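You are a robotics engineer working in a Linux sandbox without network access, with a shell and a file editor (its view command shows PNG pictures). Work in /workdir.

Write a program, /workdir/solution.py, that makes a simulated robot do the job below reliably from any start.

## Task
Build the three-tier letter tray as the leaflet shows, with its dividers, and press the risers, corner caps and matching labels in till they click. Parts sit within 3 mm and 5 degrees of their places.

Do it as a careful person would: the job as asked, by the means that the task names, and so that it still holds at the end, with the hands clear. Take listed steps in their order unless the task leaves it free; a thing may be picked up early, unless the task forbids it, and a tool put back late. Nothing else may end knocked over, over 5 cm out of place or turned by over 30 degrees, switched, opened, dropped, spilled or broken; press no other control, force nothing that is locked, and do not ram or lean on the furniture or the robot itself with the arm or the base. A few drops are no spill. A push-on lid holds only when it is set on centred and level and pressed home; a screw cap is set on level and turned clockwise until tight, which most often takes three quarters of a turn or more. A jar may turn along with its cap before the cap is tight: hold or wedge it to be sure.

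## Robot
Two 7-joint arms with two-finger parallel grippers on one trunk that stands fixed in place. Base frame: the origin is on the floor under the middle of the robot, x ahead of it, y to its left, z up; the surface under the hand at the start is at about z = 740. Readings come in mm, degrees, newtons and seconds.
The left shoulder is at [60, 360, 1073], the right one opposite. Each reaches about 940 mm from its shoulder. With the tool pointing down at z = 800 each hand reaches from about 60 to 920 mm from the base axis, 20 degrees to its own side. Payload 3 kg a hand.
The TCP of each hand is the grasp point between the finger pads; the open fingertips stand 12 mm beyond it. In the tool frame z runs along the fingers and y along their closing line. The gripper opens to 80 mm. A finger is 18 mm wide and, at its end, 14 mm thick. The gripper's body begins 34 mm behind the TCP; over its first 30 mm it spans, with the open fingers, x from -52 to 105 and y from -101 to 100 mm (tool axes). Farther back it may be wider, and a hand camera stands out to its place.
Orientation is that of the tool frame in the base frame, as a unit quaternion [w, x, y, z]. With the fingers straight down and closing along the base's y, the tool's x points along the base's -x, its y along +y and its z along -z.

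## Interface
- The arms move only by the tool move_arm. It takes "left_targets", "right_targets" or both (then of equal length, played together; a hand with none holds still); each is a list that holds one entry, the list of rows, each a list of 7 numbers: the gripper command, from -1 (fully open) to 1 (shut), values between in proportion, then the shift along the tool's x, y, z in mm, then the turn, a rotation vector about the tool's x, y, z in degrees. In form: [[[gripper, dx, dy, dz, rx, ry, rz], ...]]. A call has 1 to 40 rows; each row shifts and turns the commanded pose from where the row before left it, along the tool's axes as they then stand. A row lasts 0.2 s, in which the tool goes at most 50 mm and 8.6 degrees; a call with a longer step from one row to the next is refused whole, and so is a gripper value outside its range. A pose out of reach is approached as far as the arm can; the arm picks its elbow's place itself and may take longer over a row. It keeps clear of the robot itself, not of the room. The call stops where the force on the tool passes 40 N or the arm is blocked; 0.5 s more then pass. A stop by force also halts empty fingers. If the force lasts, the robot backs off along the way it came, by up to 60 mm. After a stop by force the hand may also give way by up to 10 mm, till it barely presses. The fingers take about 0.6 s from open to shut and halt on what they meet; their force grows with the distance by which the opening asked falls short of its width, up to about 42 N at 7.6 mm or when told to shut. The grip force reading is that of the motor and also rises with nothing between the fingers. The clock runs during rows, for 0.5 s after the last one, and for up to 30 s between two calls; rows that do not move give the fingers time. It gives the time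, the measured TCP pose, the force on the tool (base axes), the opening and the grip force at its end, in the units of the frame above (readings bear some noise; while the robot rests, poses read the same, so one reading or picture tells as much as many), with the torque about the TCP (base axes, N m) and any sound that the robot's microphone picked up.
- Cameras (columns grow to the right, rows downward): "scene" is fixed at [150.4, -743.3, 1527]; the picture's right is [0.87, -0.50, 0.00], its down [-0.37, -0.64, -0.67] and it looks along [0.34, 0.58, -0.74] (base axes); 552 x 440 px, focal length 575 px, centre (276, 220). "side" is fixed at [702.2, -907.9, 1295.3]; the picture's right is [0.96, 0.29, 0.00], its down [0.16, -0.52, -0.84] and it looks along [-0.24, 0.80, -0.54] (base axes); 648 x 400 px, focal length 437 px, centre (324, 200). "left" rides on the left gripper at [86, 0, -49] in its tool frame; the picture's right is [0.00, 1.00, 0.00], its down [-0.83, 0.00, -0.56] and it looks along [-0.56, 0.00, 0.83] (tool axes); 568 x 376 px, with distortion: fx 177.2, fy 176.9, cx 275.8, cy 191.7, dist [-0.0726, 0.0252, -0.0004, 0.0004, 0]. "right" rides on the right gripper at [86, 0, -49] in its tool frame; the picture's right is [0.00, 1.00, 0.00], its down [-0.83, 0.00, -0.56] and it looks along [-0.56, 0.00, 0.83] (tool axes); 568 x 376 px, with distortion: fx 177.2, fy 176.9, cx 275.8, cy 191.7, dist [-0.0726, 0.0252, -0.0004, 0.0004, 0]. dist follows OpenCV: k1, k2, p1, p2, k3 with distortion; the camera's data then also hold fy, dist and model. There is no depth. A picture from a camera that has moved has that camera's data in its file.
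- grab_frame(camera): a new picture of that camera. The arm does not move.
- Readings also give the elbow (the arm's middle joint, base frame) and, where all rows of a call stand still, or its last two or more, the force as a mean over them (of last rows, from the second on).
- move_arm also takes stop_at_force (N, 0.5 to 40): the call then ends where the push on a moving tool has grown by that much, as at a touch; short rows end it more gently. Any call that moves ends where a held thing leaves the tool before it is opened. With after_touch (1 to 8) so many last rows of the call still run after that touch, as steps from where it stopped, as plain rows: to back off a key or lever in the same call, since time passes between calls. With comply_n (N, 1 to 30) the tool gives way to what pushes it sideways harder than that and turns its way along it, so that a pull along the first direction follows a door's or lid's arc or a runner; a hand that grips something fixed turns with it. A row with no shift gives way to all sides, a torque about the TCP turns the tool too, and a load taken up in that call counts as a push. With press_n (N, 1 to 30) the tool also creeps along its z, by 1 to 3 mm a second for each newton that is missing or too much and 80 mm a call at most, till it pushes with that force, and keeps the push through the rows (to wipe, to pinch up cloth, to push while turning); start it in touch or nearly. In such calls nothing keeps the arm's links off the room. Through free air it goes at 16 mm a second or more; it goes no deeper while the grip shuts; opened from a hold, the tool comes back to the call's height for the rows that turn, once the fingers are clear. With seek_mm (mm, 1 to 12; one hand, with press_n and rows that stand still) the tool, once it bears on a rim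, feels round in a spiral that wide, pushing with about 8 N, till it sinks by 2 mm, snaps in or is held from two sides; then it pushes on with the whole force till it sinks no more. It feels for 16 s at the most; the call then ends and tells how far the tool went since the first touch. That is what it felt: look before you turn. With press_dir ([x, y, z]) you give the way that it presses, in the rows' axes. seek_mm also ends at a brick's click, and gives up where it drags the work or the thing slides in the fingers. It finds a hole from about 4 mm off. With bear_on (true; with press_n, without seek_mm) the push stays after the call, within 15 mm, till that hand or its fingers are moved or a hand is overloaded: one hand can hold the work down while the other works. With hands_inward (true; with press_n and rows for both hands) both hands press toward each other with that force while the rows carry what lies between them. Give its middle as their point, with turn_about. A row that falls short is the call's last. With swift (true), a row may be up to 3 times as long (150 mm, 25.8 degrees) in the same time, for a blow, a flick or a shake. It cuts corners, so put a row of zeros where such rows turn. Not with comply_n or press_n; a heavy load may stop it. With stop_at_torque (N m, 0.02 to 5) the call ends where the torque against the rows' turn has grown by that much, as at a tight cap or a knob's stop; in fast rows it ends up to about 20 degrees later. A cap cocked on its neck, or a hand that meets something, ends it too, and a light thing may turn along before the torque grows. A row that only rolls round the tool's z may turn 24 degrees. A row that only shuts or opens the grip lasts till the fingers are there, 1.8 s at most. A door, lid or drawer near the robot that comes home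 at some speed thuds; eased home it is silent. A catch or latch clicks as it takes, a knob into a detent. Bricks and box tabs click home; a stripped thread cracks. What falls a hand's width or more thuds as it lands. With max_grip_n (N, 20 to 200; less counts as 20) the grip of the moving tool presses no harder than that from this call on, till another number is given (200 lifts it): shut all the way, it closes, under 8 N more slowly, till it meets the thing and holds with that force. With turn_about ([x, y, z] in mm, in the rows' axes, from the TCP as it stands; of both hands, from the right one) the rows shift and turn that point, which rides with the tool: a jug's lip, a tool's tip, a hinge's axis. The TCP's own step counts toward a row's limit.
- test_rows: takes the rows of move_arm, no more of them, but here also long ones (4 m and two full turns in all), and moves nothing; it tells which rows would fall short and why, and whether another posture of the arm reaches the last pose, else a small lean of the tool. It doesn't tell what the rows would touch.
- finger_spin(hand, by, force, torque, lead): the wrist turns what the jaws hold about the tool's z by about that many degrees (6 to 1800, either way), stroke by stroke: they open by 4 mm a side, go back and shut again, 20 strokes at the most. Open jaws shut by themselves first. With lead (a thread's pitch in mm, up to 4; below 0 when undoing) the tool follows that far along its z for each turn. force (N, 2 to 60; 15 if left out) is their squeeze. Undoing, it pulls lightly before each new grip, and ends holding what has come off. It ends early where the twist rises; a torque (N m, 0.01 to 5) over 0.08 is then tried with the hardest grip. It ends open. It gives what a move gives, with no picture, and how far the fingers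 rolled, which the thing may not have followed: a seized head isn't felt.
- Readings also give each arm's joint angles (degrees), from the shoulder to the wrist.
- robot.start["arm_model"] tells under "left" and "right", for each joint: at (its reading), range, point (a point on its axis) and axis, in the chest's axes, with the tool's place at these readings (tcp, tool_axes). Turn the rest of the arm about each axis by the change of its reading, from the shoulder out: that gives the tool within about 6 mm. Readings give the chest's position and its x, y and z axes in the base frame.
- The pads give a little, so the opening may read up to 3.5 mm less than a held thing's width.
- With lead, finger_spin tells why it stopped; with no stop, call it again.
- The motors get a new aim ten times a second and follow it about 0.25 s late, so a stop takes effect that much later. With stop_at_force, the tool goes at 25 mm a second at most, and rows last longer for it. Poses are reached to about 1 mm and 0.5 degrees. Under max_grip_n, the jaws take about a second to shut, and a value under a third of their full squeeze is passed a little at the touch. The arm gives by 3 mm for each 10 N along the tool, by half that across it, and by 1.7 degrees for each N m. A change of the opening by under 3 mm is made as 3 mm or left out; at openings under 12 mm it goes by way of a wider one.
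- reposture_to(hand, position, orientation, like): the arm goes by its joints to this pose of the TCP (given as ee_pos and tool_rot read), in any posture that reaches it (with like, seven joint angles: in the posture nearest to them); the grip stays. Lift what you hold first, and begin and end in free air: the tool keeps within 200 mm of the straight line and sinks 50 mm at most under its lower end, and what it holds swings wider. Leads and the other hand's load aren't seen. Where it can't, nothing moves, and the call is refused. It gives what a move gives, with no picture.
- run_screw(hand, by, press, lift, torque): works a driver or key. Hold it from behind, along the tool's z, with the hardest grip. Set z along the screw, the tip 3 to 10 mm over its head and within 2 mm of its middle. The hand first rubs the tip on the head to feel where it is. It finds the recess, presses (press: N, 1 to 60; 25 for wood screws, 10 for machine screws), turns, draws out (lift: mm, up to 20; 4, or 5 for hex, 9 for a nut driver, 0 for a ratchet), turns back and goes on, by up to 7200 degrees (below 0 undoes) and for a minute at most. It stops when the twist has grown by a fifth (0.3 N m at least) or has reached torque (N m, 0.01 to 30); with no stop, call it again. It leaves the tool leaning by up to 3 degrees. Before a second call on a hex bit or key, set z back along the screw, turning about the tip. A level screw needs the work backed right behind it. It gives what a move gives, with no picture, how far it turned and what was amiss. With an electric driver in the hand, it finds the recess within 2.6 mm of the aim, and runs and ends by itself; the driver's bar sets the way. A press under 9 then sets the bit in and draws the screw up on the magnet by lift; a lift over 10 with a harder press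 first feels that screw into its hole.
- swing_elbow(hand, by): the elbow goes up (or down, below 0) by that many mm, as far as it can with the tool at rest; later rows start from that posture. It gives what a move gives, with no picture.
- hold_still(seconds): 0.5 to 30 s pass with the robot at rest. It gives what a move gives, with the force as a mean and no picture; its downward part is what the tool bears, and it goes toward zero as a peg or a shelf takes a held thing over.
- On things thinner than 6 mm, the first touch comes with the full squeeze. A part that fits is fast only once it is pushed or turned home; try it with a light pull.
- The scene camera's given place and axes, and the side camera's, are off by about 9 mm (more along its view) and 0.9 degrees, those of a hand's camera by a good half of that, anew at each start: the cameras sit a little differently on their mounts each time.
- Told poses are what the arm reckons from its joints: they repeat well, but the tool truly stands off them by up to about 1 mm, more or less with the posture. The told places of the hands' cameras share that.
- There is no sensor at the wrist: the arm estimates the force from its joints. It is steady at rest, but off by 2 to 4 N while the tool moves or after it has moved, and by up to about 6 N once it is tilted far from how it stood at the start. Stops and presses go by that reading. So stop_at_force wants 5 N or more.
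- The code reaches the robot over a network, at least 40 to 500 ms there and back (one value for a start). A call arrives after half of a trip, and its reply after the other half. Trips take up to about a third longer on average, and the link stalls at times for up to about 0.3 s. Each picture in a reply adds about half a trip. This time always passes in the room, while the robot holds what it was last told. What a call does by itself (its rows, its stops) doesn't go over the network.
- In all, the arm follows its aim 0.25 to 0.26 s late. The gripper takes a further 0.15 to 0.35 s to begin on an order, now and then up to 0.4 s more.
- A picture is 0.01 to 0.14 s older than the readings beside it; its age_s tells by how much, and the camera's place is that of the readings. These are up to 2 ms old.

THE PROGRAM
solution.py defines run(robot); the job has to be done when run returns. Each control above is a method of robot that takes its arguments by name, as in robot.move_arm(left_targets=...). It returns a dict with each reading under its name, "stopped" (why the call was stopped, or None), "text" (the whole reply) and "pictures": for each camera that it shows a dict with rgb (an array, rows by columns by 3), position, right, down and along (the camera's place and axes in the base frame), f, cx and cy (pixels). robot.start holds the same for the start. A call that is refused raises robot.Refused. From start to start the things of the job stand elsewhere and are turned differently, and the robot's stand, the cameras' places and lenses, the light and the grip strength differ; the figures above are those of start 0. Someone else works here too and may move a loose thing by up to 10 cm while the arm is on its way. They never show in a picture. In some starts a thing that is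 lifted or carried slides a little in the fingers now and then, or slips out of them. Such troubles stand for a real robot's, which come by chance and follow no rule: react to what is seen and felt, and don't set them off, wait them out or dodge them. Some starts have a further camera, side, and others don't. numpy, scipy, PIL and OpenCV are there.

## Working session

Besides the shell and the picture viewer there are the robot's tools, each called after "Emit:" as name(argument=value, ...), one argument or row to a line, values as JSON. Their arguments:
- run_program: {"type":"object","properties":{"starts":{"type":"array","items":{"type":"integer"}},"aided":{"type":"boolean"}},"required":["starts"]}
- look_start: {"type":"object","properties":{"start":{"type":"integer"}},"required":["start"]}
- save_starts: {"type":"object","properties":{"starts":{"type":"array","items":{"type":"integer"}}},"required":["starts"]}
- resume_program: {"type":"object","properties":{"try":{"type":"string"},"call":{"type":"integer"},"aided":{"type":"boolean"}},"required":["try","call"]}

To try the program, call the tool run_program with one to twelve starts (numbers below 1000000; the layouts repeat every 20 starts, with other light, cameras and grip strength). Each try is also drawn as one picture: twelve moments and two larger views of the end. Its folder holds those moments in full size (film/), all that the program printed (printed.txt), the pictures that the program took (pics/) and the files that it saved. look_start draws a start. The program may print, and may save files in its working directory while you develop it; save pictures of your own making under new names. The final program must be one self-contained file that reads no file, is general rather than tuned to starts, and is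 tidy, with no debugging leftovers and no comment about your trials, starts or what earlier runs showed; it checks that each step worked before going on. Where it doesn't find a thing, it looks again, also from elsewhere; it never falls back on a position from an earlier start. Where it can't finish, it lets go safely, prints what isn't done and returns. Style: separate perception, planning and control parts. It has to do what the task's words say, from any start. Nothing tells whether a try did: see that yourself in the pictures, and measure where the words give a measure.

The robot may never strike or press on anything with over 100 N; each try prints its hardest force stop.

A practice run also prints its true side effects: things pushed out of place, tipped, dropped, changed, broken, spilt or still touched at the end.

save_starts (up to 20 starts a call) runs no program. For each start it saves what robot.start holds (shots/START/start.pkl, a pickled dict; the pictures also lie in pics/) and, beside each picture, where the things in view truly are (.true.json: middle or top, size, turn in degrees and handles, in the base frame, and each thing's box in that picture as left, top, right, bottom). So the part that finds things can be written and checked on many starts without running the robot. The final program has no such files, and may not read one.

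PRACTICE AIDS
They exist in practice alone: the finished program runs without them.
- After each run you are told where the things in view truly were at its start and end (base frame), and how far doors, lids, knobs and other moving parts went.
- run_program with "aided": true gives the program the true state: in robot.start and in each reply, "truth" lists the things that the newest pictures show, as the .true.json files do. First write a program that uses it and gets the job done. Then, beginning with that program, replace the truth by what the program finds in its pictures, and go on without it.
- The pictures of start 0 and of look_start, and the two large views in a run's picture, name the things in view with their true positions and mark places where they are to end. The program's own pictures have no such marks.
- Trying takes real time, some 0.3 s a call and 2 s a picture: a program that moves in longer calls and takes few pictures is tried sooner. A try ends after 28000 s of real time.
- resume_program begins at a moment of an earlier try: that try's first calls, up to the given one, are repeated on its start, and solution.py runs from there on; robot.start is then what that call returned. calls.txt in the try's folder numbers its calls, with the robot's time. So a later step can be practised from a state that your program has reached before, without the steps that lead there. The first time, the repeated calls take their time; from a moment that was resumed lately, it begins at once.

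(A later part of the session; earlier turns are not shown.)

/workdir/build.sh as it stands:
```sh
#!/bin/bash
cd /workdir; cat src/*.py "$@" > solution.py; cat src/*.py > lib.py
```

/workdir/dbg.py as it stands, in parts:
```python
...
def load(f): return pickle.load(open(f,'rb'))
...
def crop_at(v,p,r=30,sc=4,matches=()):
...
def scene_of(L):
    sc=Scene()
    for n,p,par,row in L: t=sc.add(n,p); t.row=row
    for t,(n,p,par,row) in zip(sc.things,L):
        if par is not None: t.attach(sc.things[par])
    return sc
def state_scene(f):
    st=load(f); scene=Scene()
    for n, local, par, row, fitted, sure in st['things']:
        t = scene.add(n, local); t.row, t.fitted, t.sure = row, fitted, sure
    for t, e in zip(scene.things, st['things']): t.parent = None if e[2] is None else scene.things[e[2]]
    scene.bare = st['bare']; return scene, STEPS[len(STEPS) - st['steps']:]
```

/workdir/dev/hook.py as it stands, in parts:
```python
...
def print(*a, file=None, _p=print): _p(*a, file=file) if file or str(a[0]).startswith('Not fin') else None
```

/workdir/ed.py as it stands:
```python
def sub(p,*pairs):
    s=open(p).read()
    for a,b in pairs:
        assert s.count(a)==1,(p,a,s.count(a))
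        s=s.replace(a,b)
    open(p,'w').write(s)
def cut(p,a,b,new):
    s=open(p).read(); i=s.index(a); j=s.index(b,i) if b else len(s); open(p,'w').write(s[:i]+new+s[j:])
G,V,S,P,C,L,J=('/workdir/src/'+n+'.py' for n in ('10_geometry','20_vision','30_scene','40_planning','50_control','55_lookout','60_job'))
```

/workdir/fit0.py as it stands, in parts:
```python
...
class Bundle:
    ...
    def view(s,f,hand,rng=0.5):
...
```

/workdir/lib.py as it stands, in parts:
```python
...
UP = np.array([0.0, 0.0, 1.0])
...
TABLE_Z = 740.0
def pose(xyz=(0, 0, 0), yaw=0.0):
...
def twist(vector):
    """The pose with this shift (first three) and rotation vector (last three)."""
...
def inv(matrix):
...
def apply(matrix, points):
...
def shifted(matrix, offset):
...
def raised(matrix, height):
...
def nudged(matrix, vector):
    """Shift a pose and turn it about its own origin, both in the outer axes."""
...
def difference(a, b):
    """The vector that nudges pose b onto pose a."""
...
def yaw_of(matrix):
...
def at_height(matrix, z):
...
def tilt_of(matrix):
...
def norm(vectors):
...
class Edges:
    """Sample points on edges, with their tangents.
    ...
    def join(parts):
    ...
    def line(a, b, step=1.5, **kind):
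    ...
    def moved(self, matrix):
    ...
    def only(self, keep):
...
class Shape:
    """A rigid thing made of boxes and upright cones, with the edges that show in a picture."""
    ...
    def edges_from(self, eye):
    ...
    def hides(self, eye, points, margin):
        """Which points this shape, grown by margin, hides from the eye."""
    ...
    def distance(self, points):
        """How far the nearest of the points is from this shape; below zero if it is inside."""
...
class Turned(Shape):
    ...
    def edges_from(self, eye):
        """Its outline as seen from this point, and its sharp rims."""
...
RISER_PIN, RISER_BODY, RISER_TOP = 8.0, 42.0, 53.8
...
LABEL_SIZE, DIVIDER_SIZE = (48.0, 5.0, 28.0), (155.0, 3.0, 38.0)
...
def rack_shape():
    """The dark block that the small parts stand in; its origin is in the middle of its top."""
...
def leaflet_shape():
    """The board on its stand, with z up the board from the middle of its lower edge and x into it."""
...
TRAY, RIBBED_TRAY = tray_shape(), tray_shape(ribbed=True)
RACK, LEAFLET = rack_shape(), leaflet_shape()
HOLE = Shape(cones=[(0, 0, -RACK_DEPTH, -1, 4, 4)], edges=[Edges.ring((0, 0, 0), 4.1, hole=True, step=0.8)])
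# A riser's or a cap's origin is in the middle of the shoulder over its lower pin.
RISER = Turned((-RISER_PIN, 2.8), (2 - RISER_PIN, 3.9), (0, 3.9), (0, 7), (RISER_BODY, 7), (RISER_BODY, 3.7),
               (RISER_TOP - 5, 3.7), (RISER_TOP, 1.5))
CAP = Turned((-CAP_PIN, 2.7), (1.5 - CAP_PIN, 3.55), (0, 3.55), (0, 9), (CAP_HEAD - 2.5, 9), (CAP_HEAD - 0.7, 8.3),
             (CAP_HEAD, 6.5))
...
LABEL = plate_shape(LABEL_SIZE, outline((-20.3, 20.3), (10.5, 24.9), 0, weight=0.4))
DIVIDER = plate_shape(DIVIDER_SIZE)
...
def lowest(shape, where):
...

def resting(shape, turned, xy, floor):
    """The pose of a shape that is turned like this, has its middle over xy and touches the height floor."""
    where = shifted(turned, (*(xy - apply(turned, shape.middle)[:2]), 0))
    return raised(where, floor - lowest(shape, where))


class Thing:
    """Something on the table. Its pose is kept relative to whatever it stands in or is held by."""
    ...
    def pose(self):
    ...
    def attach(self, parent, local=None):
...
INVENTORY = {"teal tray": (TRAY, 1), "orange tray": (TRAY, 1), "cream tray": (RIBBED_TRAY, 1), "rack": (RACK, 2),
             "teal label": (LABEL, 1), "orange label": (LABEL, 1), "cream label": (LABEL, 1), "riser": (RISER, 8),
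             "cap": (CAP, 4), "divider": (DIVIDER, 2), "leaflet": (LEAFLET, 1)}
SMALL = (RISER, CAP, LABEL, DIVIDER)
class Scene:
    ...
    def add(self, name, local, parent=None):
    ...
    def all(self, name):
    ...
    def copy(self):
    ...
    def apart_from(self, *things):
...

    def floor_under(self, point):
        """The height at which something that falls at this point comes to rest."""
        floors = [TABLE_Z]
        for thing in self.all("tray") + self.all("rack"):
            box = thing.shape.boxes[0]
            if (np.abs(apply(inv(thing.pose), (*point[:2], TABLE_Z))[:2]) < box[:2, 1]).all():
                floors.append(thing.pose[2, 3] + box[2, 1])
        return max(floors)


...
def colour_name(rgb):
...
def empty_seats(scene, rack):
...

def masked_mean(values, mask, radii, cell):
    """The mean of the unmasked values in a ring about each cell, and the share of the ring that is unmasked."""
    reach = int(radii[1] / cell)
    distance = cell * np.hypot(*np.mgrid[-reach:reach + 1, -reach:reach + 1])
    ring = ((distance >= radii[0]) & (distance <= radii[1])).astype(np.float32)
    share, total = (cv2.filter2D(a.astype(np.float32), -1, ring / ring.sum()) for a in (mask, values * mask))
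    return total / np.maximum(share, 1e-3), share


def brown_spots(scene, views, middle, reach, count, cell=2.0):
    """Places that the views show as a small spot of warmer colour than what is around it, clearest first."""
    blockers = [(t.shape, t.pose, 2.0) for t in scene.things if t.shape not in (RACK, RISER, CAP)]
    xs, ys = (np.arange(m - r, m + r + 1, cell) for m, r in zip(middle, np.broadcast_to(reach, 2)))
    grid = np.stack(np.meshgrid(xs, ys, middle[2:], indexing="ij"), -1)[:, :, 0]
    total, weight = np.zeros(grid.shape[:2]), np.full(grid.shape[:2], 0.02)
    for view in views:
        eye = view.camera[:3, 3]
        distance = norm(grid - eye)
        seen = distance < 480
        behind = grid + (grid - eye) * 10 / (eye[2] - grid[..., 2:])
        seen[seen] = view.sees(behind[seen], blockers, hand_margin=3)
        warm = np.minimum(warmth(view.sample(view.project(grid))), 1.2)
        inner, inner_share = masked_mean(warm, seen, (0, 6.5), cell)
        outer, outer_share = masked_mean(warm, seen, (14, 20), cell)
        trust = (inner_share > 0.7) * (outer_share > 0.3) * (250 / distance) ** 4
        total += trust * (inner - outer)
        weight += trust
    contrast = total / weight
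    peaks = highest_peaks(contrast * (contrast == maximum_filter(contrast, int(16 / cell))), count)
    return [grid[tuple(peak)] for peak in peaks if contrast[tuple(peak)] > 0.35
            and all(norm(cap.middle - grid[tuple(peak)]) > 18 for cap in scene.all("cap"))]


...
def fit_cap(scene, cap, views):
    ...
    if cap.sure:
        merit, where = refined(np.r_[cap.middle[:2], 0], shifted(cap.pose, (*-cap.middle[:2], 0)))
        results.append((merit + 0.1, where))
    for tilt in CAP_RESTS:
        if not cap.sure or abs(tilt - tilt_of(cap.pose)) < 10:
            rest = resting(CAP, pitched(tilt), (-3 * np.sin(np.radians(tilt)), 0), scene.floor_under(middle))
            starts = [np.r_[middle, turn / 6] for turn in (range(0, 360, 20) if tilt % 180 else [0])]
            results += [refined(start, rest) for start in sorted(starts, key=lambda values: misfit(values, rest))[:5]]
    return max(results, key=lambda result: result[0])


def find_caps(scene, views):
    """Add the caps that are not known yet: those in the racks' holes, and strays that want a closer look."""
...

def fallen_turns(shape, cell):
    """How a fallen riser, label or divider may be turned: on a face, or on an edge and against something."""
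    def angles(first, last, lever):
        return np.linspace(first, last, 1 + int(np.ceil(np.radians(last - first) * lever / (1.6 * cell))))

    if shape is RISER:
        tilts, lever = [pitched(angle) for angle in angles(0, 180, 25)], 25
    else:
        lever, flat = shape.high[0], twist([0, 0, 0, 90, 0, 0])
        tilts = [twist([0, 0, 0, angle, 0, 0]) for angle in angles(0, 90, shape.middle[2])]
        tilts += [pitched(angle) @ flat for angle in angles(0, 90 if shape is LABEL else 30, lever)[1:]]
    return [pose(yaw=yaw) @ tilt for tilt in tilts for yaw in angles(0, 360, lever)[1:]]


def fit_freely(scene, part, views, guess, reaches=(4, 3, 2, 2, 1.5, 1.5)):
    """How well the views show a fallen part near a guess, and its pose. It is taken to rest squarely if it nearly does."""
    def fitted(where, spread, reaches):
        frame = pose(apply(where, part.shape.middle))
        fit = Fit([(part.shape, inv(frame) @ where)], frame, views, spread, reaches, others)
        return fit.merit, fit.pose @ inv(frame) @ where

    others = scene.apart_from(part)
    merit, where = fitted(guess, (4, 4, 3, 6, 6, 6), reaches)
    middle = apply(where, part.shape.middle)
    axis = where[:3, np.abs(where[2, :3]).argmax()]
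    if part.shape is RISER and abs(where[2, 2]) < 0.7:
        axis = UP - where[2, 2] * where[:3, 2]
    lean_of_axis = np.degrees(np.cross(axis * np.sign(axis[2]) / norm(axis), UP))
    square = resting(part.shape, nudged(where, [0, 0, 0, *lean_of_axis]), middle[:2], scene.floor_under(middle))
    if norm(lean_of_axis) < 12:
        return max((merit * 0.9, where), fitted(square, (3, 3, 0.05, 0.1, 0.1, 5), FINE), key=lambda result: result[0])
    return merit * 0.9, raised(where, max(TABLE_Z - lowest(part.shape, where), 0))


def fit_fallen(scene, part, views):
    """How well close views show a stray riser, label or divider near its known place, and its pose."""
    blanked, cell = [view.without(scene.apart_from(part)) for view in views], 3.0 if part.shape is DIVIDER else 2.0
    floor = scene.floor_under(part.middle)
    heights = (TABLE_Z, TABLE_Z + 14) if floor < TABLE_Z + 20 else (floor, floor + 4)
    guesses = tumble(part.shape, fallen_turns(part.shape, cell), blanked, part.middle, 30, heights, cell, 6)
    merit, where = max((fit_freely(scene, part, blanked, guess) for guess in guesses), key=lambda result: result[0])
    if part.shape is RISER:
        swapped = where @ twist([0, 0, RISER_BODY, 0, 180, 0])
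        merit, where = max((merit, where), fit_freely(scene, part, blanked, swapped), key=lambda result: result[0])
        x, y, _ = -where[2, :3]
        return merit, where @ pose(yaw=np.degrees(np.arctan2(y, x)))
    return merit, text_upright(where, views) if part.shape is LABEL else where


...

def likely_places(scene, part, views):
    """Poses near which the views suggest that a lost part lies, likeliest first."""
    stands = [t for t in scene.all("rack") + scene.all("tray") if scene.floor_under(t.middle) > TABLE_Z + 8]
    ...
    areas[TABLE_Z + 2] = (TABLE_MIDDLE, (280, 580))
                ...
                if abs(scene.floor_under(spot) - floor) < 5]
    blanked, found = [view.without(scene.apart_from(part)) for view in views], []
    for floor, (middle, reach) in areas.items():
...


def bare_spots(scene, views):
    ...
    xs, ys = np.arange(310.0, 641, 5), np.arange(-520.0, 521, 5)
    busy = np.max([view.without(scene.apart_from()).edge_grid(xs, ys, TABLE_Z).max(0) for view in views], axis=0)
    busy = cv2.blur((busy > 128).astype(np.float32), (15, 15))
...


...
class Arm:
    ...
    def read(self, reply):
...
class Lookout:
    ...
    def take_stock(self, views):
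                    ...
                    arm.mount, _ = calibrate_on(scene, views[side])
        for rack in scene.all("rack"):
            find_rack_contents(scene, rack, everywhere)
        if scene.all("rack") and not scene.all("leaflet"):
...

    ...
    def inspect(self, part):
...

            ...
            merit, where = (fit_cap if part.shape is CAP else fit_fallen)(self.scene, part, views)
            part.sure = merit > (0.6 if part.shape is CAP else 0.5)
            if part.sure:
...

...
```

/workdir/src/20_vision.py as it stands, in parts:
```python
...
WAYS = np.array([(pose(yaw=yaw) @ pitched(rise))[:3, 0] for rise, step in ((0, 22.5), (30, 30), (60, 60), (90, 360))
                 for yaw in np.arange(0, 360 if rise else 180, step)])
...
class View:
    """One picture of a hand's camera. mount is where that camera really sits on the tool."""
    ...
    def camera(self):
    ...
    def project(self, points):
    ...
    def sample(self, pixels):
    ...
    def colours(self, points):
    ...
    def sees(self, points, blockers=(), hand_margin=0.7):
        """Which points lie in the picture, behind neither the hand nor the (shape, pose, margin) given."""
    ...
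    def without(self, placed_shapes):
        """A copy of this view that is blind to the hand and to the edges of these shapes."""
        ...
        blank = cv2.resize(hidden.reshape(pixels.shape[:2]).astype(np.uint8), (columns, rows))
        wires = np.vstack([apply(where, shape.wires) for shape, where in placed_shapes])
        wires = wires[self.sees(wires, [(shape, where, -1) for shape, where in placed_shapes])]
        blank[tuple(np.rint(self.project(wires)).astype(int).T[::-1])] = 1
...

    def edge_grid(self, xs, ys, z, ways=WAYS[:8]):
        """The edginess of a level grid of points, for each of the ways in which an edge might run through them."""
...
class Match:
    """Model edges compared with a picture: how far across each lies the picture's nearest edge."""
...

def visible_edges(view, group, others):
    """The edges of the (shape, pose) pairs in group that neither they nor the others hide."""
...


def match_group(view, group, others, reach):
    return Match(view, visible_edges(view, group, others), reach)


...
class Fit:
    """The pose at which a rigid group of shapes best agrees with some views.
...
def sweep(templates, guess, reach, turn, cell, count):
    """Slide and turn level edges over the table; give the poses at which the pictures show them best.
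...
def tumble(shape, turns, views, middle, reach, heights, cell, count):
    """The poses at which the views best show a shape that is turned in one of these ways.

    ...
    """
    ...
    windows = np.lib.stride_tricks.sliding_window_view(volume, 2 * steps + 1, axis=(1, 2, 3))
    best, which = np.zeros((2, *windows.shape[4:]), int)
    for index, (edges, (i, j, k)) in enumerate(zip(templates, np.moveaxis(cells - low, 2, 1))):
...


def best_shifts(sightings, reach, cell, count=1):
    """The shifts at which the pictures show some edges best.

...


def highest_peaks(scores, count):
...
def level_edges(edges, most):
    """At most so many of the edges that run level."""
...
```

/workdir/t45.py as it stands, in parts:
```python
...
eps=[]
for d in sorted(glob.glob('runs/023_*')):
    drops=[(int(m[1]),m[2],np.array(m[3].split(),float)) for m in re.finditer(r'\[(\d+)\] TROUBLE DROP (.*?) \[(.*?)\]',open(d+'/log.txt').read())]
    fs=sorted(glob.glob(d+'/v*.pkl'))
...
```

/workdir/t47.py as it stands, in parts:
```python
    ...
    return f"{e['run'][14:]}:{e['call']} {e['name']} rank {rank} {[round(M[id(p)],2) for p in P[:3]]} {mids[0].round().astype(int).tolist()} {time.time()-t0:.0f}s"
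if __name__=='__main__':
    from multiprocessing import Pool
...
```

```bash
cd /workdir && cat > e3.py <<'E'
from ed import *
sub(V,("""        wires = np.vstack([apply(where, shape.wires) for shape, where in placed_shapes])
""","""        wires = np.vstack([apply(where, np.r_[shape.wires, shape.edges.point] if shape.edges else shape.wires)
                           for shape, where in placed_shapes])
"""))
sub(S,("def fallen_turns(",'''def blind_to_known(scene, views, *but):
    """The views with all that is known left out of them, down to the empty holes and slots of the racks."""
    seats = [(HOLE, rack.pose @ seat) if shape in (RISER, CAP) else (shape, rack.pose @ at_height(seat, -shape.high[2]))
             for rack in scene.all("rack") for shape, seat in empty_seats(scene, rack)]
    return [view.without(scene.apart_from(*but) + seats) for view in views]


def fallen_turns('''),
("blanked, cell = [view.without(scene.apart_from(part)) for view in views], ","blanked, cell = blind_to_known(scene, views, part), "),
("blanked, found = [view.without(scene.apart_from(part)) for view in views], []","blanked, found = blind_to_known(scene, views, part), []"),
("[view.without(scene.apart_from()).edge_grid(xs, ys, TABLE_Z).max(0) for view in views]","[view.edge_grid(xs, ys, TABLE_Z).max(0) for view in blind_to_known(scene, views)]"))
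E
python e3.py && ./build.sh && cat > t48.py <<'E'
from dbg import *
import time,sys,lib,glob,re
# every close inspection of a stray riser/label/divider in run 023 (also of false places)
def cases():
    out=[]
    for d in sorted(glob.glob('runs/023_*')):
        fs=sorted(glob.glob(d+'/v*.pkl')); ns=[int(f[-8:-4]) for f in fs]
        for m in re.finditer(r'\[(\d+)\]\s+fallen (.*?) (\d\.\d+) \[(.*?)\]',open(d+'/log.txt').read()):
            i=ns.index(int(m[1])); out.append((d,int(m[1]),m[2],float(m[3]),np.array(m[4].split(),float),fs[i-1:i+1]))
    return out
def one(c):
    d,call,name,old,mid,fs=c
    rs=[load(f) for f in fs]; rs=[r for r in rs if 'inspect' in r['by']]; sc=scene_of(rs[-1]['scene']); views=[V(r) for r in rs]
    shape=INVENTORY[name][0]
    T=[t for r in rs for t in r['truth'] or [] if name.split()[-1] in t['name'] and norm(mid[:2]-t['centre'][:2])<40 and all(norm(x.middle-t['centre'])>8 or x.parent is None for x in sc.things)]
    sc.things=[t for t in sc.things if not(t.shape is shape and t.parent is None and norm(t.middle-mid)<50)]
    part=Thing(name,shape,pose(mid-shape.middle))
    t0=time.time(); merit,w=fit_fallen(sc,part,views); m=apply(w,shape.middle)
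    return dict(id=f"{d[14:]}:{call}",name=name,old=old,merit=merit,w=w,m=m,T=T[:1],fs=fs,dt=time.time()-t0)
if __name__=='__main__':
    from multiprocessing import Pool
    cv2.setNumThreads(1)
    C=cases(); print(len(C)); 
    if len(sys.argv)>1: C=[c for c in C if str(c[1]) in sys.argv]
    R=Pool(2).map(one,C,1); pickle.dump(R,open('t48.pkl','wb'))
    for r in R:
        if r['T']: t=r['T'][0]; print(r['id'],r['name'][:6],r['old'],'->',round(r['merit'],2),(r['m']-t['centre']).round().astype(int).tolist(),'tilt',round(tilt_of(r['w'])),t['tilt'],f"{r['dt']:.0f}s")
    print('no truth:',' '.join(f"{r['id']}{r['name'][0]}:{r['merit']:.2f}" for r in sorted(R,key=lambda r:-r['merit']) if not r['T']))
E
export OMP_NUM_THREADS=1 OPENBLAS_NUM_THREADS=1; timeout 570 python t48.py
```

```text
146
0:208 riser 0.65 -> 0.66 [1, 1, 0] tilt 90 90 6s
0:234 riser 0.82 -> 0.82 [0, 0, 0] tilt 90 90 6s
0:395 riser 0.73 -> 0.72 [0, 0, 0] tilt 90 90 6s
0:491 riser 0.76 -> 0.75 [-1, 0, -2] tilt 90 90 6s
10:187 riser 0.86 -> 0.86 [-1, 0, 0] tilt 90 90 6s
12:91 teal l 0.47 -> 0.62 [-9, 3, 0] tilt 91 0 1s
12:236 teal l 0.34 -> 0.85 [-1, 0, 0] tilt 180 0 2s
12:875 divide 0.77 -> 0.7 [-1, 0, 1] tilt 90 90 2s
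14:158 riser 0.35 -> 0.74 [-1, 1, 0] tilt 60 59 5s
14:916 riser 0.26 -> 0.26 [10, 14, 9] tilt 50 59 5s
16:93 teal l 0.59 -> 0.6 [0, 0, -2] tilt 92 90 2s
16:233 riser 0.34 -> 0.44 [-1, 1, -1] tilt 0 0 6s
16:492 orange 0.55 -> 0.59 [-1, 0, 0] tilt 80 90 1s
4:101 teal l 0.2 -> 0.59 [0, -1, -2] tilt 179 0 1s
4:151 teal l 0.2 -> 0.49 [0, 0, -3] tilt 1 0 1s
4:213 teal l 0.13 -> 0.49 [7, -14, -1] tilt 179 0 1s
4:300 teal l 0.18 -> 0.49 [0, 0, -1] tilt 1 0 1s
4:547 orange 0.66 -> 0.66 [0, 0, -1] tilt 90 90 1s
4:732 cream  0.76 -> 0.71 [0, 0, 0] tilt 90 90 1s
4:838 cream  0.6 -> 0.43 [0, 13, -2] tilt 179 0 1s
7:95 riser 0.25 -> 0.7 [0, 0, -1] tilt 0 0 5s
7:354 riser 0.67 -> 0.66 [0, 1, -1] tilt 90 90 5s
7:380 riser 0.82 -> 0.82 [-1, 0, 0] tilt 90 90 5s
7:486 orange 0.44 -> 0.78 [0, 0, -1] tilt 179 0 1s
7:810 riser 0.74 -> 0.75 [0, 0, -1] tilt 91 90 5s
7:835 riser 0.68 -> 0.71 [1, 0, -1] tilt 90 90 5s
7:913 riser 0.82 -> 0.82 [1, 0, 0] tilt 90 90 5s
7:1494 divide 0.85 -> 0.82 [0, 1, -1] tilt 90 90 2s
8:206 riser 0.74 -> 0.77 [-3, -1, -1] tilt 90 90 6s
8:267 riser 0.5 -> 0.69 [0, 0, -1] tilt 180 180 6s
8:542 riser 0.75 -> 0.75 [0, -1, 0] tilt 90 90 6s
8:1118 riser 0.35 -> 0.78 [-1, 0, -1] tilt 0 0 6s
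no truth: 10:476c:0.78 8:1291c:0.77 7:1701d:0.73 8:1367c:0.66 0:656c:0.65 8:1349c:0.64 8:1428c:0.62 0:664c:0.55 16:85t:0.54 7:647o:0.53 4:582r:0.52 14:1088c:0.48 12:524o:0.48 7:657o:0.47 0:600c:0.46 8:1307c:0.45 7:478o:0.45 12:226t:0.45 0:592c:0.44 7:765o:0.44 12:139t:0.44 7:221r:0.44 7:612o:0.44 4:352t:0.43 14:519o:0.43 7:211r:0.43 16:268r:0.43 8:1463c:0.42 4:203t:0.42 14:511o:0.41 8:791r:0.41 7:546o:0.41 14:451o:0.41 7:715o:0.40 4:310t:0.40 7:707o:0.40 14:971r:0.40 14:724o:0.39 8:751r:0.39 14:1011r:0.38 7:496o:0.38 14:467o:0.38 14:924r:0.38 14:622o:0.38 8:1040r:0.37 4:161t:0.37 14:672o:0.37 7:554o:0.36 12:276t:0.36 14:441o:0.35 14:220r:0.35 8:1228r:0.35 8:1187r:0.34 4:141t:0.34 7:538o:0.34 7:233r:0.34 7:699o:0.34 8:734r:0.34 14:861r:0.33 7:165r:0.32 8:1359c:0.32 4:240t:0.32 16:397r:0.32 14:664o:0.31 4:83t:0.31 8:1420c:0.31 7:157r:0.31 14:853r:0.31 8:1299c:0.29 4:232t:0.29 4:362t:0.29 14:1021r:0.29 14:577o:0.29 7:639o:0.28 0:614c:0.28 14:604o:0.28 4:290t:0.28 8:1445c:0.27 14:748o:0.27 14:612o:0.27 12:199t:0.27 8:1455c:0.25 8:1050r:0.25 7:775o:0.25 12:328t:0.25 7:113r:0.24 4:91t:0.23 8:1505c:0.23 14:168r:0.22 8:676r:0.21 14:273r:0.21 8:694r:0.20 16:252r:0.19 8:1098r:0.19 12:147t:0.19 12:81t:0.19 8:1108r:0.17 14:265r:0.17 8:686r:0.16 7:620o:0.16 8:636r:0.15 4:248t:0.15 14:908r:0.15 12:99t:0.15 8:628r:0.15 16:308r:0.14 8:620r:0.14 14:178r:0.13 12:218t:0.13 16:316r:0.12 7:103r:0.10 16:260r:0.07 14:585o:0.04 16:324r:0.03
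```

```bash
cd /workdir && cat > t49.py <<'E'
from dbg import *
import sys
R={r['id']:r for r in load('t48.pkl')}; ims=[]
for k in sys.argv[1:]:
    r=R[k]; row=[]
    for f in r['fs']:
        x=load(f); v=V(x); sc=scene_of(x['scene']); shape=INVENTORY[r['name']][0]
        sc.things=[t for t in sc.things if not(t.shape is shape and t.parent is None and norm(t.middle-r['m'])<50)]
        m=match_group(blind_to_known(sc,[v])[0],[(shape,r['w'])],sc.apart_from(),2); im=crop_at(v,r['m'],48,3,[m])[:,:]; row.append(cv2.resize(im,(250,250)))
    im=np.hstack(row).copy(); cv2.putText(im,f"{k} {r['merit']:.2f}",(3,14),0,0.5,(255,255,255)); ims.append(im)
while len(ims)%3: ims.append(ims[0]*0)
cv2.imwrite('v/a.png',np.vstack([np.hstack(ims[k:k+3]) for k in range(0,len(ims),3)]))
E
python t49.py 12:91 4:151 4:213 16:492 16:233 4:582 8:1367 0:656 8:1349 16:85 7:647 16:93
```

```text
(no output)
```

View /workdir/v/a.png

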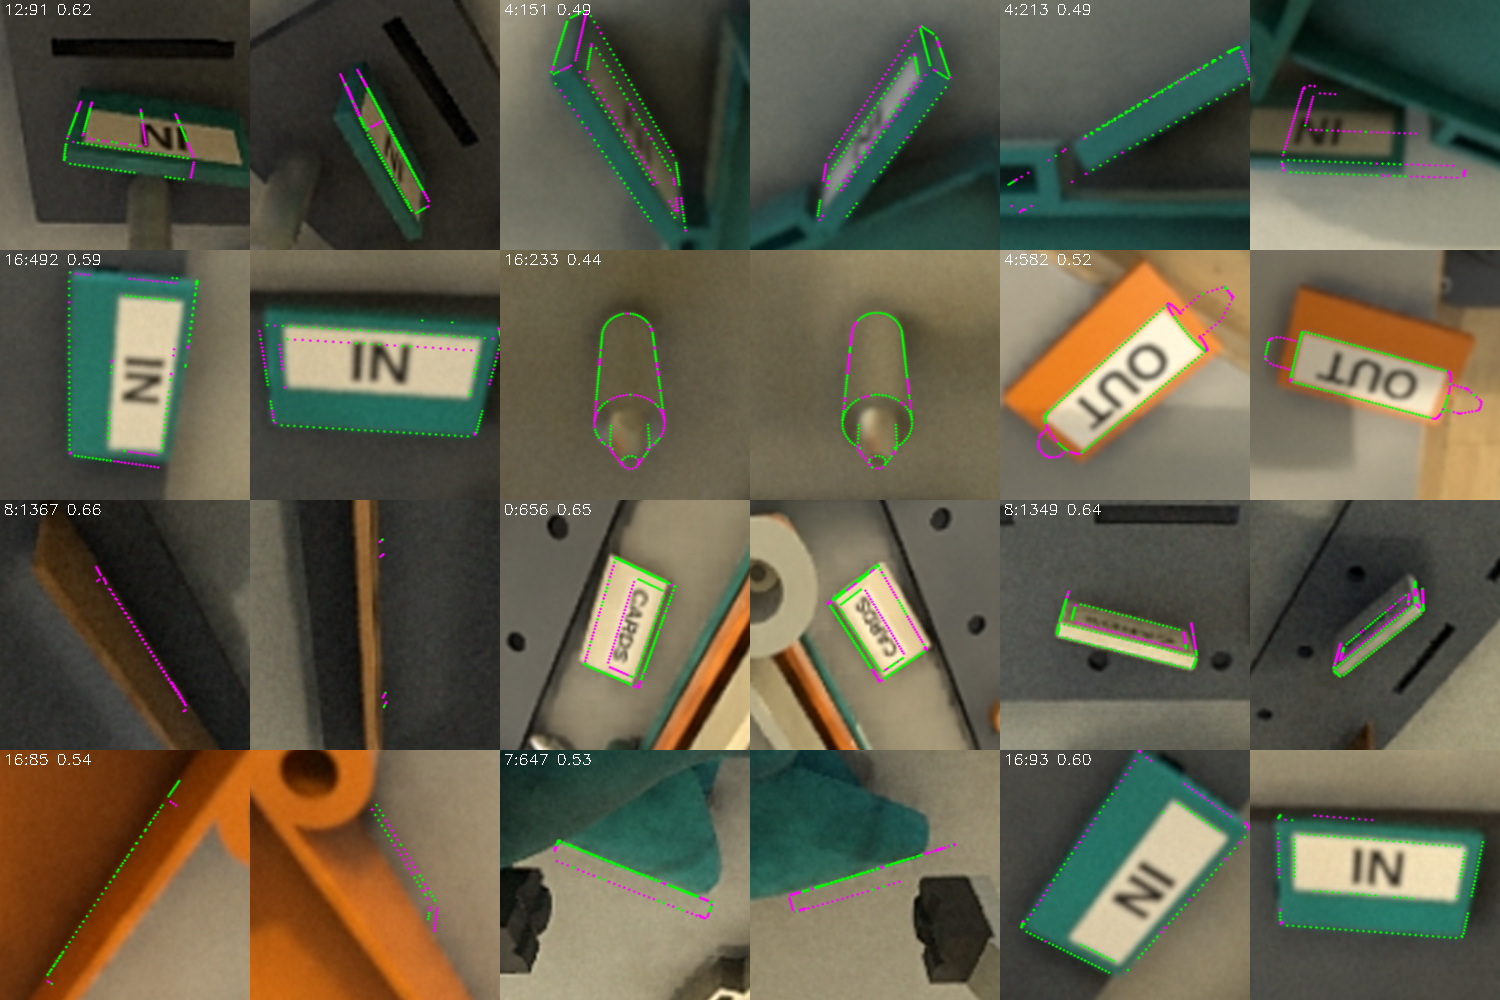

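```bash
cd /workdir && cat > e4.py <<'E'
from ed import *
cut(V,"    best, which = np.zeros((2, *windows.shape[4:]), int)","def best_shifts(",'''    (best, which), by_turn = np.zeros((2, *windows.shape[4:]), int), []
    for index, (edges, (i, j, k)) in enumerate(zip(templates, np.moveaxis(cells - low, 2, 1))):
        score = windows[np.abs(edges.tangent @ WAYS.T).argmax(1), i, j, k].sum(0, np.uint16)
        by_turn.append((score.max(), index, np.unravel_index(score.argmax(), score.shape)))
        which[score > best] = index
        best = np.maximum(best, score)
    by_place = [(which[tuple(peak)], peak) for peak in highest_peaks(best, count)]
    found = []
    for index, peak in by_place + [entry[1:] for entry in sorted(by_turn, reverse=True)]:
        where = shifted(poses[index], (peak - steps) * cell)
        if len(found) < 2 * count and all(mismatch(shape, where, other) > 3 * cell for other in found):
            found.append(where)
    return found


''')
sub(G,("def resting(shape",'''def mismatch(shape, a, b):
    """How far a shape at one pose stands out from the same shape at another."""
    offsets = np.abs(apply(inv(b) @ a, shape.hull) - shape.middle) - (shape.high - shape.middle)
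    return norm(np.maximum(offsets, 0)).max()


def resting(shape'''))
cut(S,"def fit_freely(","def likely_places(",'''def squared(shape, where):
    """A pose turned the shortest way till the shape would rest on a face, on an end or on its round side."""
    axis = where[:3, np.abs(where[2, :3]).argmax()]
    if shape is RISER and abs(where[2, 2]) < 0.7:
        axis = UP - where[2, 2] * where[:3, 2]
    return nudged(where, [0, 0, 0, *Rotation.align_vectors([UP], [axis * np.sign(axis[2])])[0].as_rotvec(degrees=True)])


def fit_freely(scene, part, views, guess, reaches=(4, 3, 2, 2, 1.5, 1.5)):
    """How well the views show a fallen part near a guess, and its pose. It rests squarely or else leans on something."""
    shape, others = part.shape, scene.apart_from(part)

    def fitted(where, spread, leans):
        frame = pose(apply(where, shape.middle))
        fit = Fit([(shape, inv(frame) @ where)], frame, views, spread, reaches, others)
        where = fit.pose @ inv(frame) @ where
        whole = sum(Match(view, own_edges(view, shape, where), 1.5).share.sum() for view in views)
        gap = min(other.distance(apply(inv(place) @ where, shape.skin)) for other, place in others)
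        odd = min(gap, lowest(shape, where) - TABLE_Z) < -2.5 or leans and gap > 4
        return fit.support * (1.3 - 0.3 / max(fit.score, 0.23)) / whole * (0.6 if odd else 0.9 if leans else 1), where

    results = [fitted(guess, (4, 4, 3, 6, 6, 6), True)]
    middle, square = apply(results[0][1], shape.middle), squared(shape, results[0][1])
    if norm(difference(square, results[0][1])) < 15:
        results.append(fitted(resting(shape, square, middle[:2], scene.floor_under(middle)), (3, 3, 0.05, 0.1, 0.1, 5), False))
    return best_of(results)


def best_of(results):
    return max(results, key=lambda result: result[0])


def fit_fallen(scene, part, views):
    """How well close views show a stray riser, label or divider near its known place, and its pose."""
    shape, blanked = part.shape, blind_to_known(scene, views, part)
    floor, cell = scene.floor_under(part.middle), 3.0 if shape is DIVIDER else 2.0
    heights = (TABLE_Z, TABLE_Z + 14) if floor < TABLE_Z + 20 else (floor, floor + 4)
    guesses = tumble(shape, fallen_turns(shape, cell), blanked, part.middle, 30, heights, cell, 6)
    merit, where = best_of(fit_freely(scene, part, blanked, guess) for guess in guesses)
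    swapped = where @ twist([0, 0, RISER_BODY if shape is RISER else shape.high[2], 0, 180, 0])
    ways = [fit_freely(scene, part, blanked, way) for way in (where, swapped)]
    if shape is LABEL:
        merit, where = max(ways, key=lambda way: way[0] * lettering(way[1], views))
        return merit * (label_colour(where, views) + " label" == part.name), where
    merit, where = best_of(ways)
    return merit, where @ pose(yaw=np.degrees(np.arctan2(-where[2, 1], -where[2, 0])) * (shape is RISER))


def on_label(where, view, heights):
    """The colours across the face of a label that is toward a camera."""
    face = LABEL_SIZE[1] / 2 * np.sign(apply(inv(where), view.camera[:3, 3])[1])
    return view.colours(apply(where, [(x, face, z) for x in np.arange(-16, 16.1, 0.7) for z in heights]))


def lettering(where, views):
    """How much a label's brightness varies where its lettering is if it is this way up."""
    return sum(np.log(np.maximum(on_label(where, view, (16, 18, 20)).sum(1), 1)).std() for view in views)


def label_colour(where, views):
    face_on = max(views, key=lambda view: abs(apply(inv(where), view.camera[:3, 3])[1]))
    return colour_name(np.median(on_label(where, face_on, (4, 6, 8)), axis=0))


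''')
sub(S,("    return max(results, key=lambda result: result[0])\n\n\ndef find_caps","    return best_of(results)\n\n\ndef find_caps"))
cut(V,"def visible_edges(","def match_group(",'''def own_edges(view, shape, where):
    """The edges of a shape that face a camera."""
    eye = apply(inv(where), view.camera[:3, 3])
    edges = shape.edges_from(eye)
    return edges.only(~shape.hides(eye, edges.point, -0.3)).moved(where)


def visible_edges(view, group, others):
    """The edges of the (shape, pose) pairs in group that neither they nor the others hide."""
    eye = view.camera[:3, 3]
    edges = Edges.join([shape.edges_from(apply(inv(where), eye)).moved(where) for shape, where in group])
    blockers = [(s, p, -0.3) for s, p in group] + [(s, p, 1.2) for s, p in others]
    return edges.only(view.sees(edges.point, blockers))


''')
E
python e4.py && ./build.sh && sed -i "s/    part=Thing(name,shape,pose(mid-shape.middle))/    if T and 'label' in name: name=T[0]['name'][:-4]\n    part=Thing(name,shape,pose(mid-shape.middle))/; s/if not r\['T'\]))/if not r['T'] and r['merit']>0.2))/" t48.py; export OMP_NUM_THREADS=1 OPENBLAS_NUM_THREADS=1; timeout 578 python t48.py
```

```text
146
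0:208 riser 0.65 -> 0.61 [1, 1, 0] tilt 90 90 8s
0:234 riser 0.82 -> 0.82 [0, 0, 0] tilt 90 90 8s
0:395 riser 0.73 -> 0.62 [0, 0, 0] tilt 90 90 7s
0:491 riser 0.76 -> 0.74 [-1, 0, -2] tilt 90 90 7s
10:187 riser 0.86 -> 0.84 [-1, 0, 0] tilt 90 90 7s
12:91 teal l 0.47 -> 0.55 [0, -1, -2] tilt 0 0 2s
12:236 teal l 0.34 -> 0.0 [-1, 0, 0] tilt 180 0 3s
12:875 divide 0.77 -> 0.28 [-1, 0, 0] tilt 90 90 3s
14:158 riser 0.35 -> 0.62 [-1, 1, -1] tilt 60 59 6s
14:916 riser 0.26 -> 0.08 [24, 5, -11] tilt 90 59 6s
16:93 teal l 0.59 -> 0.33 [0, 0, -2] tilt 92 90 2s
16:233 riser 0.34 -> 0.24 [-1, 1, -1] tilt 0 0 6s
16:492 teal l 0.55 -> 0.35 [-1, 0, 0] tilt 80 90 3s
4:101 teal l 0.2 -> 0.3 [0, -1, -2] tilt 1 0 2s
4:151 teal l 0.2 -> 0.0 [0, 0, -3] tilt 2 0 3s
4:213 teal l 0.13 -> 0.0 [0, 0, -1] tilt 179 0 3s
4:300 teal l 0.18 -> 0.0 [0, 0, -1] tilt 1 0 3s
4:547 orange 0.66 -> 0.45 [0, 0, 0] tilt 90 90 3s
4:732 orange 0.76 -> 0.67 [0, 0, 0] tilt 90 90 3s
4:838 orange 0.6 -> 0.51 [-1, 0, 0] tilt 0 0 2s
7:95 riser 0.25 -> 0.41 [0, 0, -1] tilt 0 0 6s
7:354 riser 0.67 -> 0.51 [0, 1, -1] tilt 90 90 6s
7:380 riser 0.82 -> 0.83 [-1, 0, 0] tilt 90 90 7s
7:486 orange 0.44 -> 0.65 [0, 1, 0] tilt 0 0 3s
7:810 riser 0.74 -> 0.77 [0, 0, -1] tilt 91 90 6s
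7:835 riser 0.68 -> 0.61 [1, 0, 0] tilt 90 90 7s
7:913 riser 0.82 -> 0.83 [1, 0, 0] tilt 90 90 6s
7:1494 divide 0.85 -> 0.51 [0, 1, -1] tilt 90 90 3s
8:206 riser 0.74 -> 0.72 [0, -1, -1] tilt 91 90 7s
8:267 riser 0.5 -> 0.45 [0, 0, -1] tilt 180 180 7s
8:542 riser 0.75 -> 0.74 [0, -1, 0] tilt 90 90 7s
8:1118 riser 0.35 -> 0.52 [-1, 0, 1] tilt 0 0 11s
no truth: 0:656c:0.84 7:1701d:0.67 8:1291c:0.58 8:1349c:0.55 14:1088c:0.49 10:476c:0.48 8:1428c:0.39 8:791r:0.39 0:600c:0.35 7:157r:0.33 14:1011r:0.32 7:211r:0.32 8:1307c:0.31 8:1228r:0.31 8:1040r:0.31 4:582r:0.30 8:751r:0.28 14:924r:0.27 0:592c:0.27 7:221r:0.26 16:397r:0.24 8:1463c:0.24 7:233r:0.24 14:220r:0.22 8:1187r:0.20
```

```bash
cd /workdir && python t49.py 8:791 7:157 14:1011 7:211 8:1228 8:1040 0:600 8:1307 8:1428 12:875 7:95 4:101
```

```text
(no output)
```

View /workdir/v/a.png

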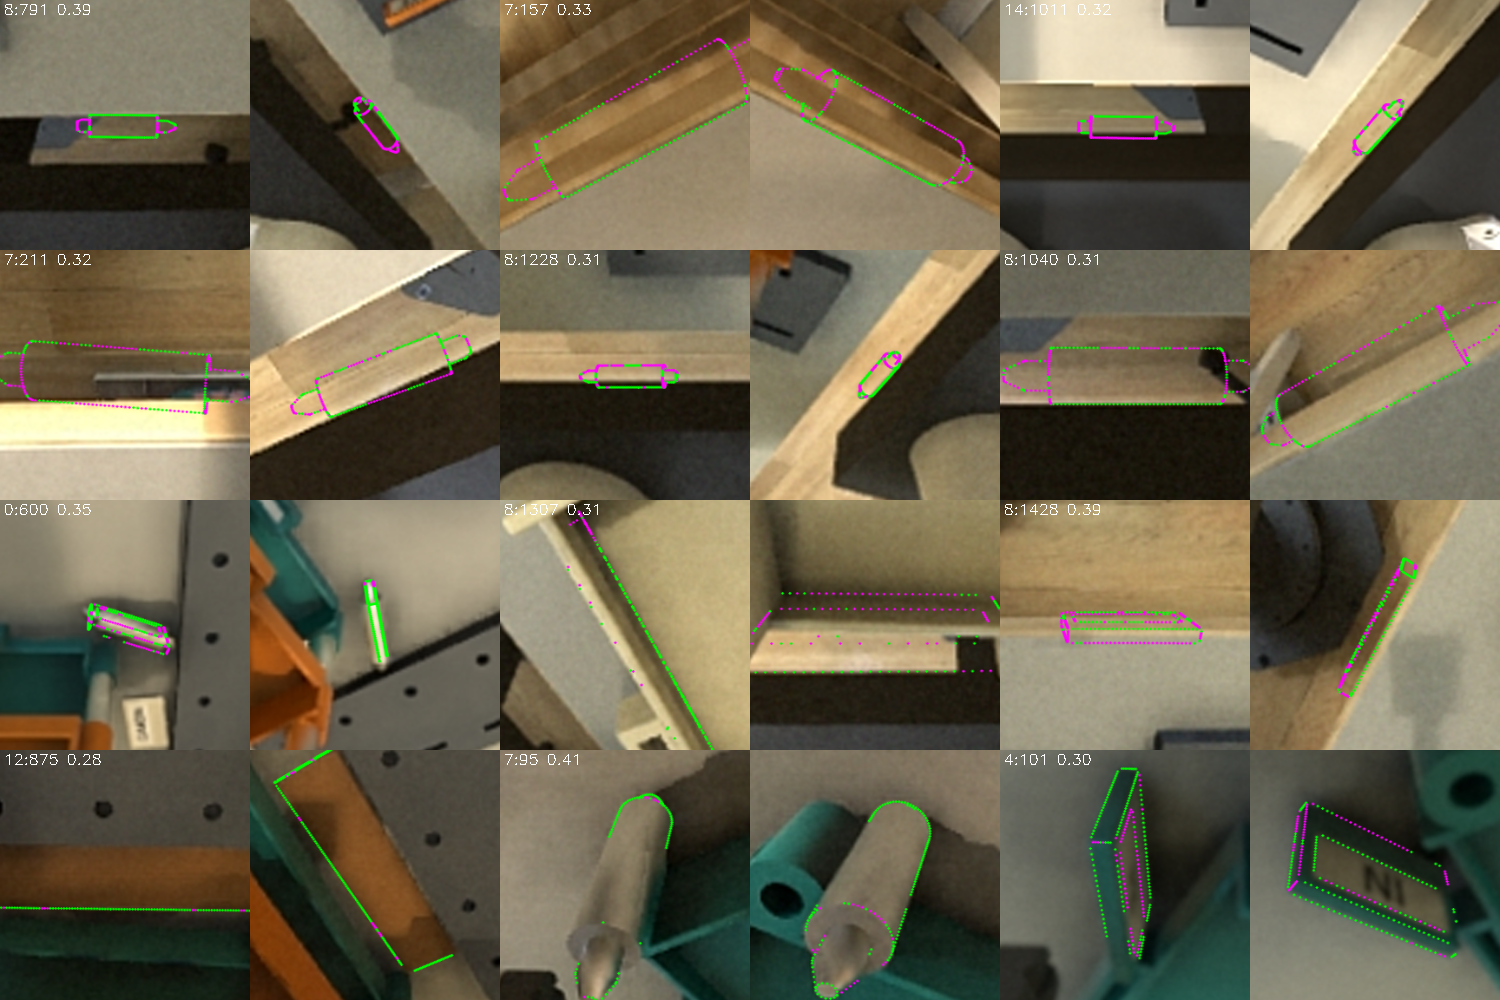

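```bash
cd /workdir && cat > t50.py <<'E'
from dbg import *
import glob
for d in sorted(glob.glob('runs/022_*')+glob.glob('runs/023_start1[246]')+glob.glob('runs/023_start7')):
    rs=[load(f) for f in sorted(glob.glob(d+'/v*.pkl'))[:10]]; last=load(sorted(glob.glob(d+'/v*.pkl'))[14])
    mounts={}
    for f in sorted(glob.glob(d+'/v*.pkl'))[10:]:
        r=load(f); mounts.setdefault(r['side'],r['mount'])
        if len(mounts)==2: break
    views=[View(r['pic'],r['open'],mounts.get(r['side'],r['mount']),r['offset']) for r in rs]
    g=pose((250,0,TABLE_Z)); e=Edges.line((0,-450,0),(0,450,0),10)
    ps=sweep([(e.moved(g),[v]) for v in views],g,(70,0.1),8,3.0,2)
    print(d[5:],[(p[0,3],round(yaw_of(p),1)) for p in ps],'rack x',[round(t.middle[0]) for t in scene_of(last['scene']).all('rack')])
E
python t50.py | sed 's/np.float64//g'
```

```text
022_start0 [((292.0), (0.0)), ((217.0), (0.0))] rack x [500, 501]
022_start10 [((241.0), (0.0)), ((229.0), (4.2))] rack x [449, 450]
022_start18 [((241.0), (0.0)), ((253.0), (-6.9))] rack x [450, 450]
022_start19 [((241.0), (0.0)), ((217.0), (0.0))] rack x [450, 450]
022_start2 [((241.0), (0.0)), ((226.0), (3.0))] rack x [454, 450]
022_start3 [((292.0), (0.0)), ((250.0), (0.4))] rack x [512, 505]
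022_start4 [((241.0), (0.0)), ((235.0), (3.8))] rack x [450, 457]
022_start5 [((241.0), (0.0)), ((259.0), (6.9))] rack x [455, 450]
022_start6 [((241.0), (0.0)), ((259.0), (6.9))] rack x [449, 450]
022_start8 [((241.0), (0.0)), ((277.0), (0.8))] rack x [449, 449]
023_start12 [((241.0), (0.0)), ((232.0), (-3.8))] rack x [453, 450]
023_start14 [((241.0), (0.0)), ((217.0), (0.0))] rack x [449, 449]
023_start16 [((241.0), (0.0)), ((220.0), (0.0))] rack x [446, 460]
023_start7 [((241.0), (0.0)), ((229.0), (-4.2))] rack x [450, 449]
```

```bash
cd /workdir && cat > e5.py <<'E'
from ed import *
sub(G,("RACK, LEAFLET = rack_shape(), leaflet_shape()\n","""RACK, LEAFLET = rack_shape(), leaflet_shape()
TABLE_EDGE = Shape([[(0, 2), (-600, 600), (-4, -2)]], edges=[Edges.line((0, -600, 0), (0, 600, 0))])
"""))
sub(S,('''"leaflet": (LEAFLET, 1)}''','''"leaflet": (LEAFLET, 1), "table edge": (TABLE_EDGE, 1)}'''),
("def masked_mean(",'''def find_table_edge(scene, views):
    guess = pose((260, 0, TABLE_Z))
    edges = level_edges(TABLE_EDGE.edges.moved(guess), 100)
    scene.add("table edge", sweep([(edges, [view]) for view in views], guess, (80, 1), 3, 3.0, 1)[0])


def masked_mean('''),
("""        odd = min(gap, lowest(shape, where) - TABLE_Z) < -2.5 or leans and gap > 4
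        return fit.support * (1.3 - 0.3 / max(fit.score, 0.23)) / whole * (0.6 if odd else 0.9 if leans else 1), where
""","""        odd = min(gap, lowest(shape, where) - TABLE_Z) < -3.5 or leans and gap > 4
        merit = (1.3 * fit.score - 0.3) * np.sqrt(fit.support / max(fit.score, 0.01) / whole)
        return merit * scene.over_table(frame[:3, 3]) * (0.6 if odd else 0.85 if leans else 1), where
"""),
("""    if norm(difference(square, results[0][1])) < 15:
        results.append(fitted(resting(shape, square, middle[:2], scene.floor_under(middle)), (3, 3, 0.05, 0.1, 0.1, 5), False))
""","""    if norm(difference(square, results[0][1])) < 15:
        merit, where = fitted(square, (3, 3, 3, 0.1, 0.1, 5), False)
        if abs(lowest(shape, where) - scene.floor_under(middle)) < 4.5:
            results.append((merit, raised(where, scene.floor_under(middle) - lowest(shape, where))))
"""),
("    def floor_under(self, point):",'''    def over_table(self, point):
        return apply(inv(self["table edge"].pose), point)[0] > 0

    def floor_under(self, point):'''),
("""    return view.colours(apply(where, [(x, face, z) for x in np.arange(-16, 16.1, 0.7) for z in heights]))
""","""    return view.sample(view.project(apply(where, [[(x, face, z) for x in np.arange(-16, 16.1, 0.7)] for z in heights])))
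"""),
("on_label(where, view, (16, 18, 20)).sum(1), 1)).std() for view in views)","on_label(where, view, (16, 18, 20)).sum(2), 1)).std(1).mean() for view in views)"),
("on_label(where, face_on, (4, 6, 8)), axis=0))","on_label(where, face_on, (4, 6, 8)), axis=(0, 1)))"),
("    return [grid[tuple(peak)] for peak in peaks if contrast[tuple(peak)] > 0.35\n","    return [grid[tuple(peak)] for peak in peaks if contrast[tuple(peak)] > 0.35 and scene.over_table(grid[tuple(peak)])\n"))
sub(L,("""        for rack in scene.all("rack"):
            find_rack_contents""","""        if not scene.all("table edge"):
            find_table_edge(scene, everywhere)
        for rack in scene.all("rack"):
            find_rack_contents"""),("part.sure = merit > (0.6 if part.shape is CAP else 0.5)","part.sure = merit > (0.6 if part.shape is CAP else 0.25)"))
sub('dbg.py',("""        if par is not None: t.attach(sc.things[par])
""","""        if par is not None: t.attach(sc.things[par])
    if not sc.all('table edge') and sc.all('rack'): sc.add('table edge',pose((240 if sc['rack'].middle[0]<480 else 290,0,740)))
"""),("    scene.bare = st['bare'];","    if not scene.all('table edge'): scene.add('table edge',pose((240 if scene['rack'].middle[0]<480 else 290,0,740)))\n    scene.bare = st['bare'];"))
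E
python e5.py && ./build.sh; export OMP_NUM_THREADS=1 OPENBLAS_NUM_THREADS=1; timeout 578 python t48.py | awk '/^no truth/{print;next} NR>1{printf "%s %s %s %s%s%s t%s/%s | ",$1,$2,$(NF-7),$(NF-6),$(NF-5),$(NF-4),$(NF-2),$(NF-1)}'
```

```text
0:208 riser 0.64 [1,1,0] t90/90 | 0:234 riser 0.8 [0,0,0] t90/90 | 0:395 riser 0.68 [0,0,0] t90/90 | 0:491 riser 0.76 [0,0,-2] t90/90 | 10:187 riser 0.86 [-1,0,0] t90/90 | 12:91 teal 0.69 [0,-1,0] t0/0 | 12:236 teal 0.77 [0,0,0] t0/0 | 12:875 divide 0.47 [0,-1,1] t90/90 | 14:158 riser 0.65 [-1,1,-1] t60/59 | 14:916 riser 0.13 [9,10,3] t136/59 | 16:93 teal 0.52 [0,0,0] t90/90 | 16:233 riser 0.39 [-1,1,1] t0/0 | 16:492 teal 0.42 [-1,0,0] t80/90 | 4:101 teal 0.53 [0,-1,0] t0/0 | 4:151 teal 0.0 [0,0,0] t0/0 | 4:213 teal 0.63 [0,0,0] t0/0 | 4:300 teal 0.0 [0,0,0] t0/0 | 4:547 orange 0.65 [0,0,1] t90/90 | 4:732 orange 0.64 [0,0,1] t90/90 | 4:838 orange 0.73 [0,0,0] t0/0 | 7:95 riser 0.6 [0,0,1] t0/0 | 7:354 riser 0.66 [0,1,0] t90/90 | 7:380 riser 0.83 [0,0,0] t90/90 | 7:486 orange 0.83 [0,0,0] t0/0 | 7:810 riser 0.83 [0,0,-2] t90/90 | 7:835 riser 0.79 [1,0,0] t90/90 | 7:913 riser 0.83 [1,0,0] t90/90 | 7:1494 divide 0.66 [0,1,0] t90/90 | 8:206 riser 0.75 [-3,-1,-2] t90/90 | 8:267 riser 0.73 [0,0,1] t180/180 | 8:542 riser 0.75 [0,-1,0] t90/90 | 8:1118 riser 0.8 [-1,0,1] t0/0 | no truth: 7:1701d:0.78 8:1291c:0.71 8:1349c:0.70 10:476c:0.63 14:1088c:0.43 8:1307c:0.39 0:600c:0.37 7:157r:0.32 0:592c:0.32 14:924r:0.28 8:1463c:0.25 0:656c:0.23 14:724o:0.22 8:1367c:0.22 8:1299c:0.21 0:664c:0.21 16:268r:0.21
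```

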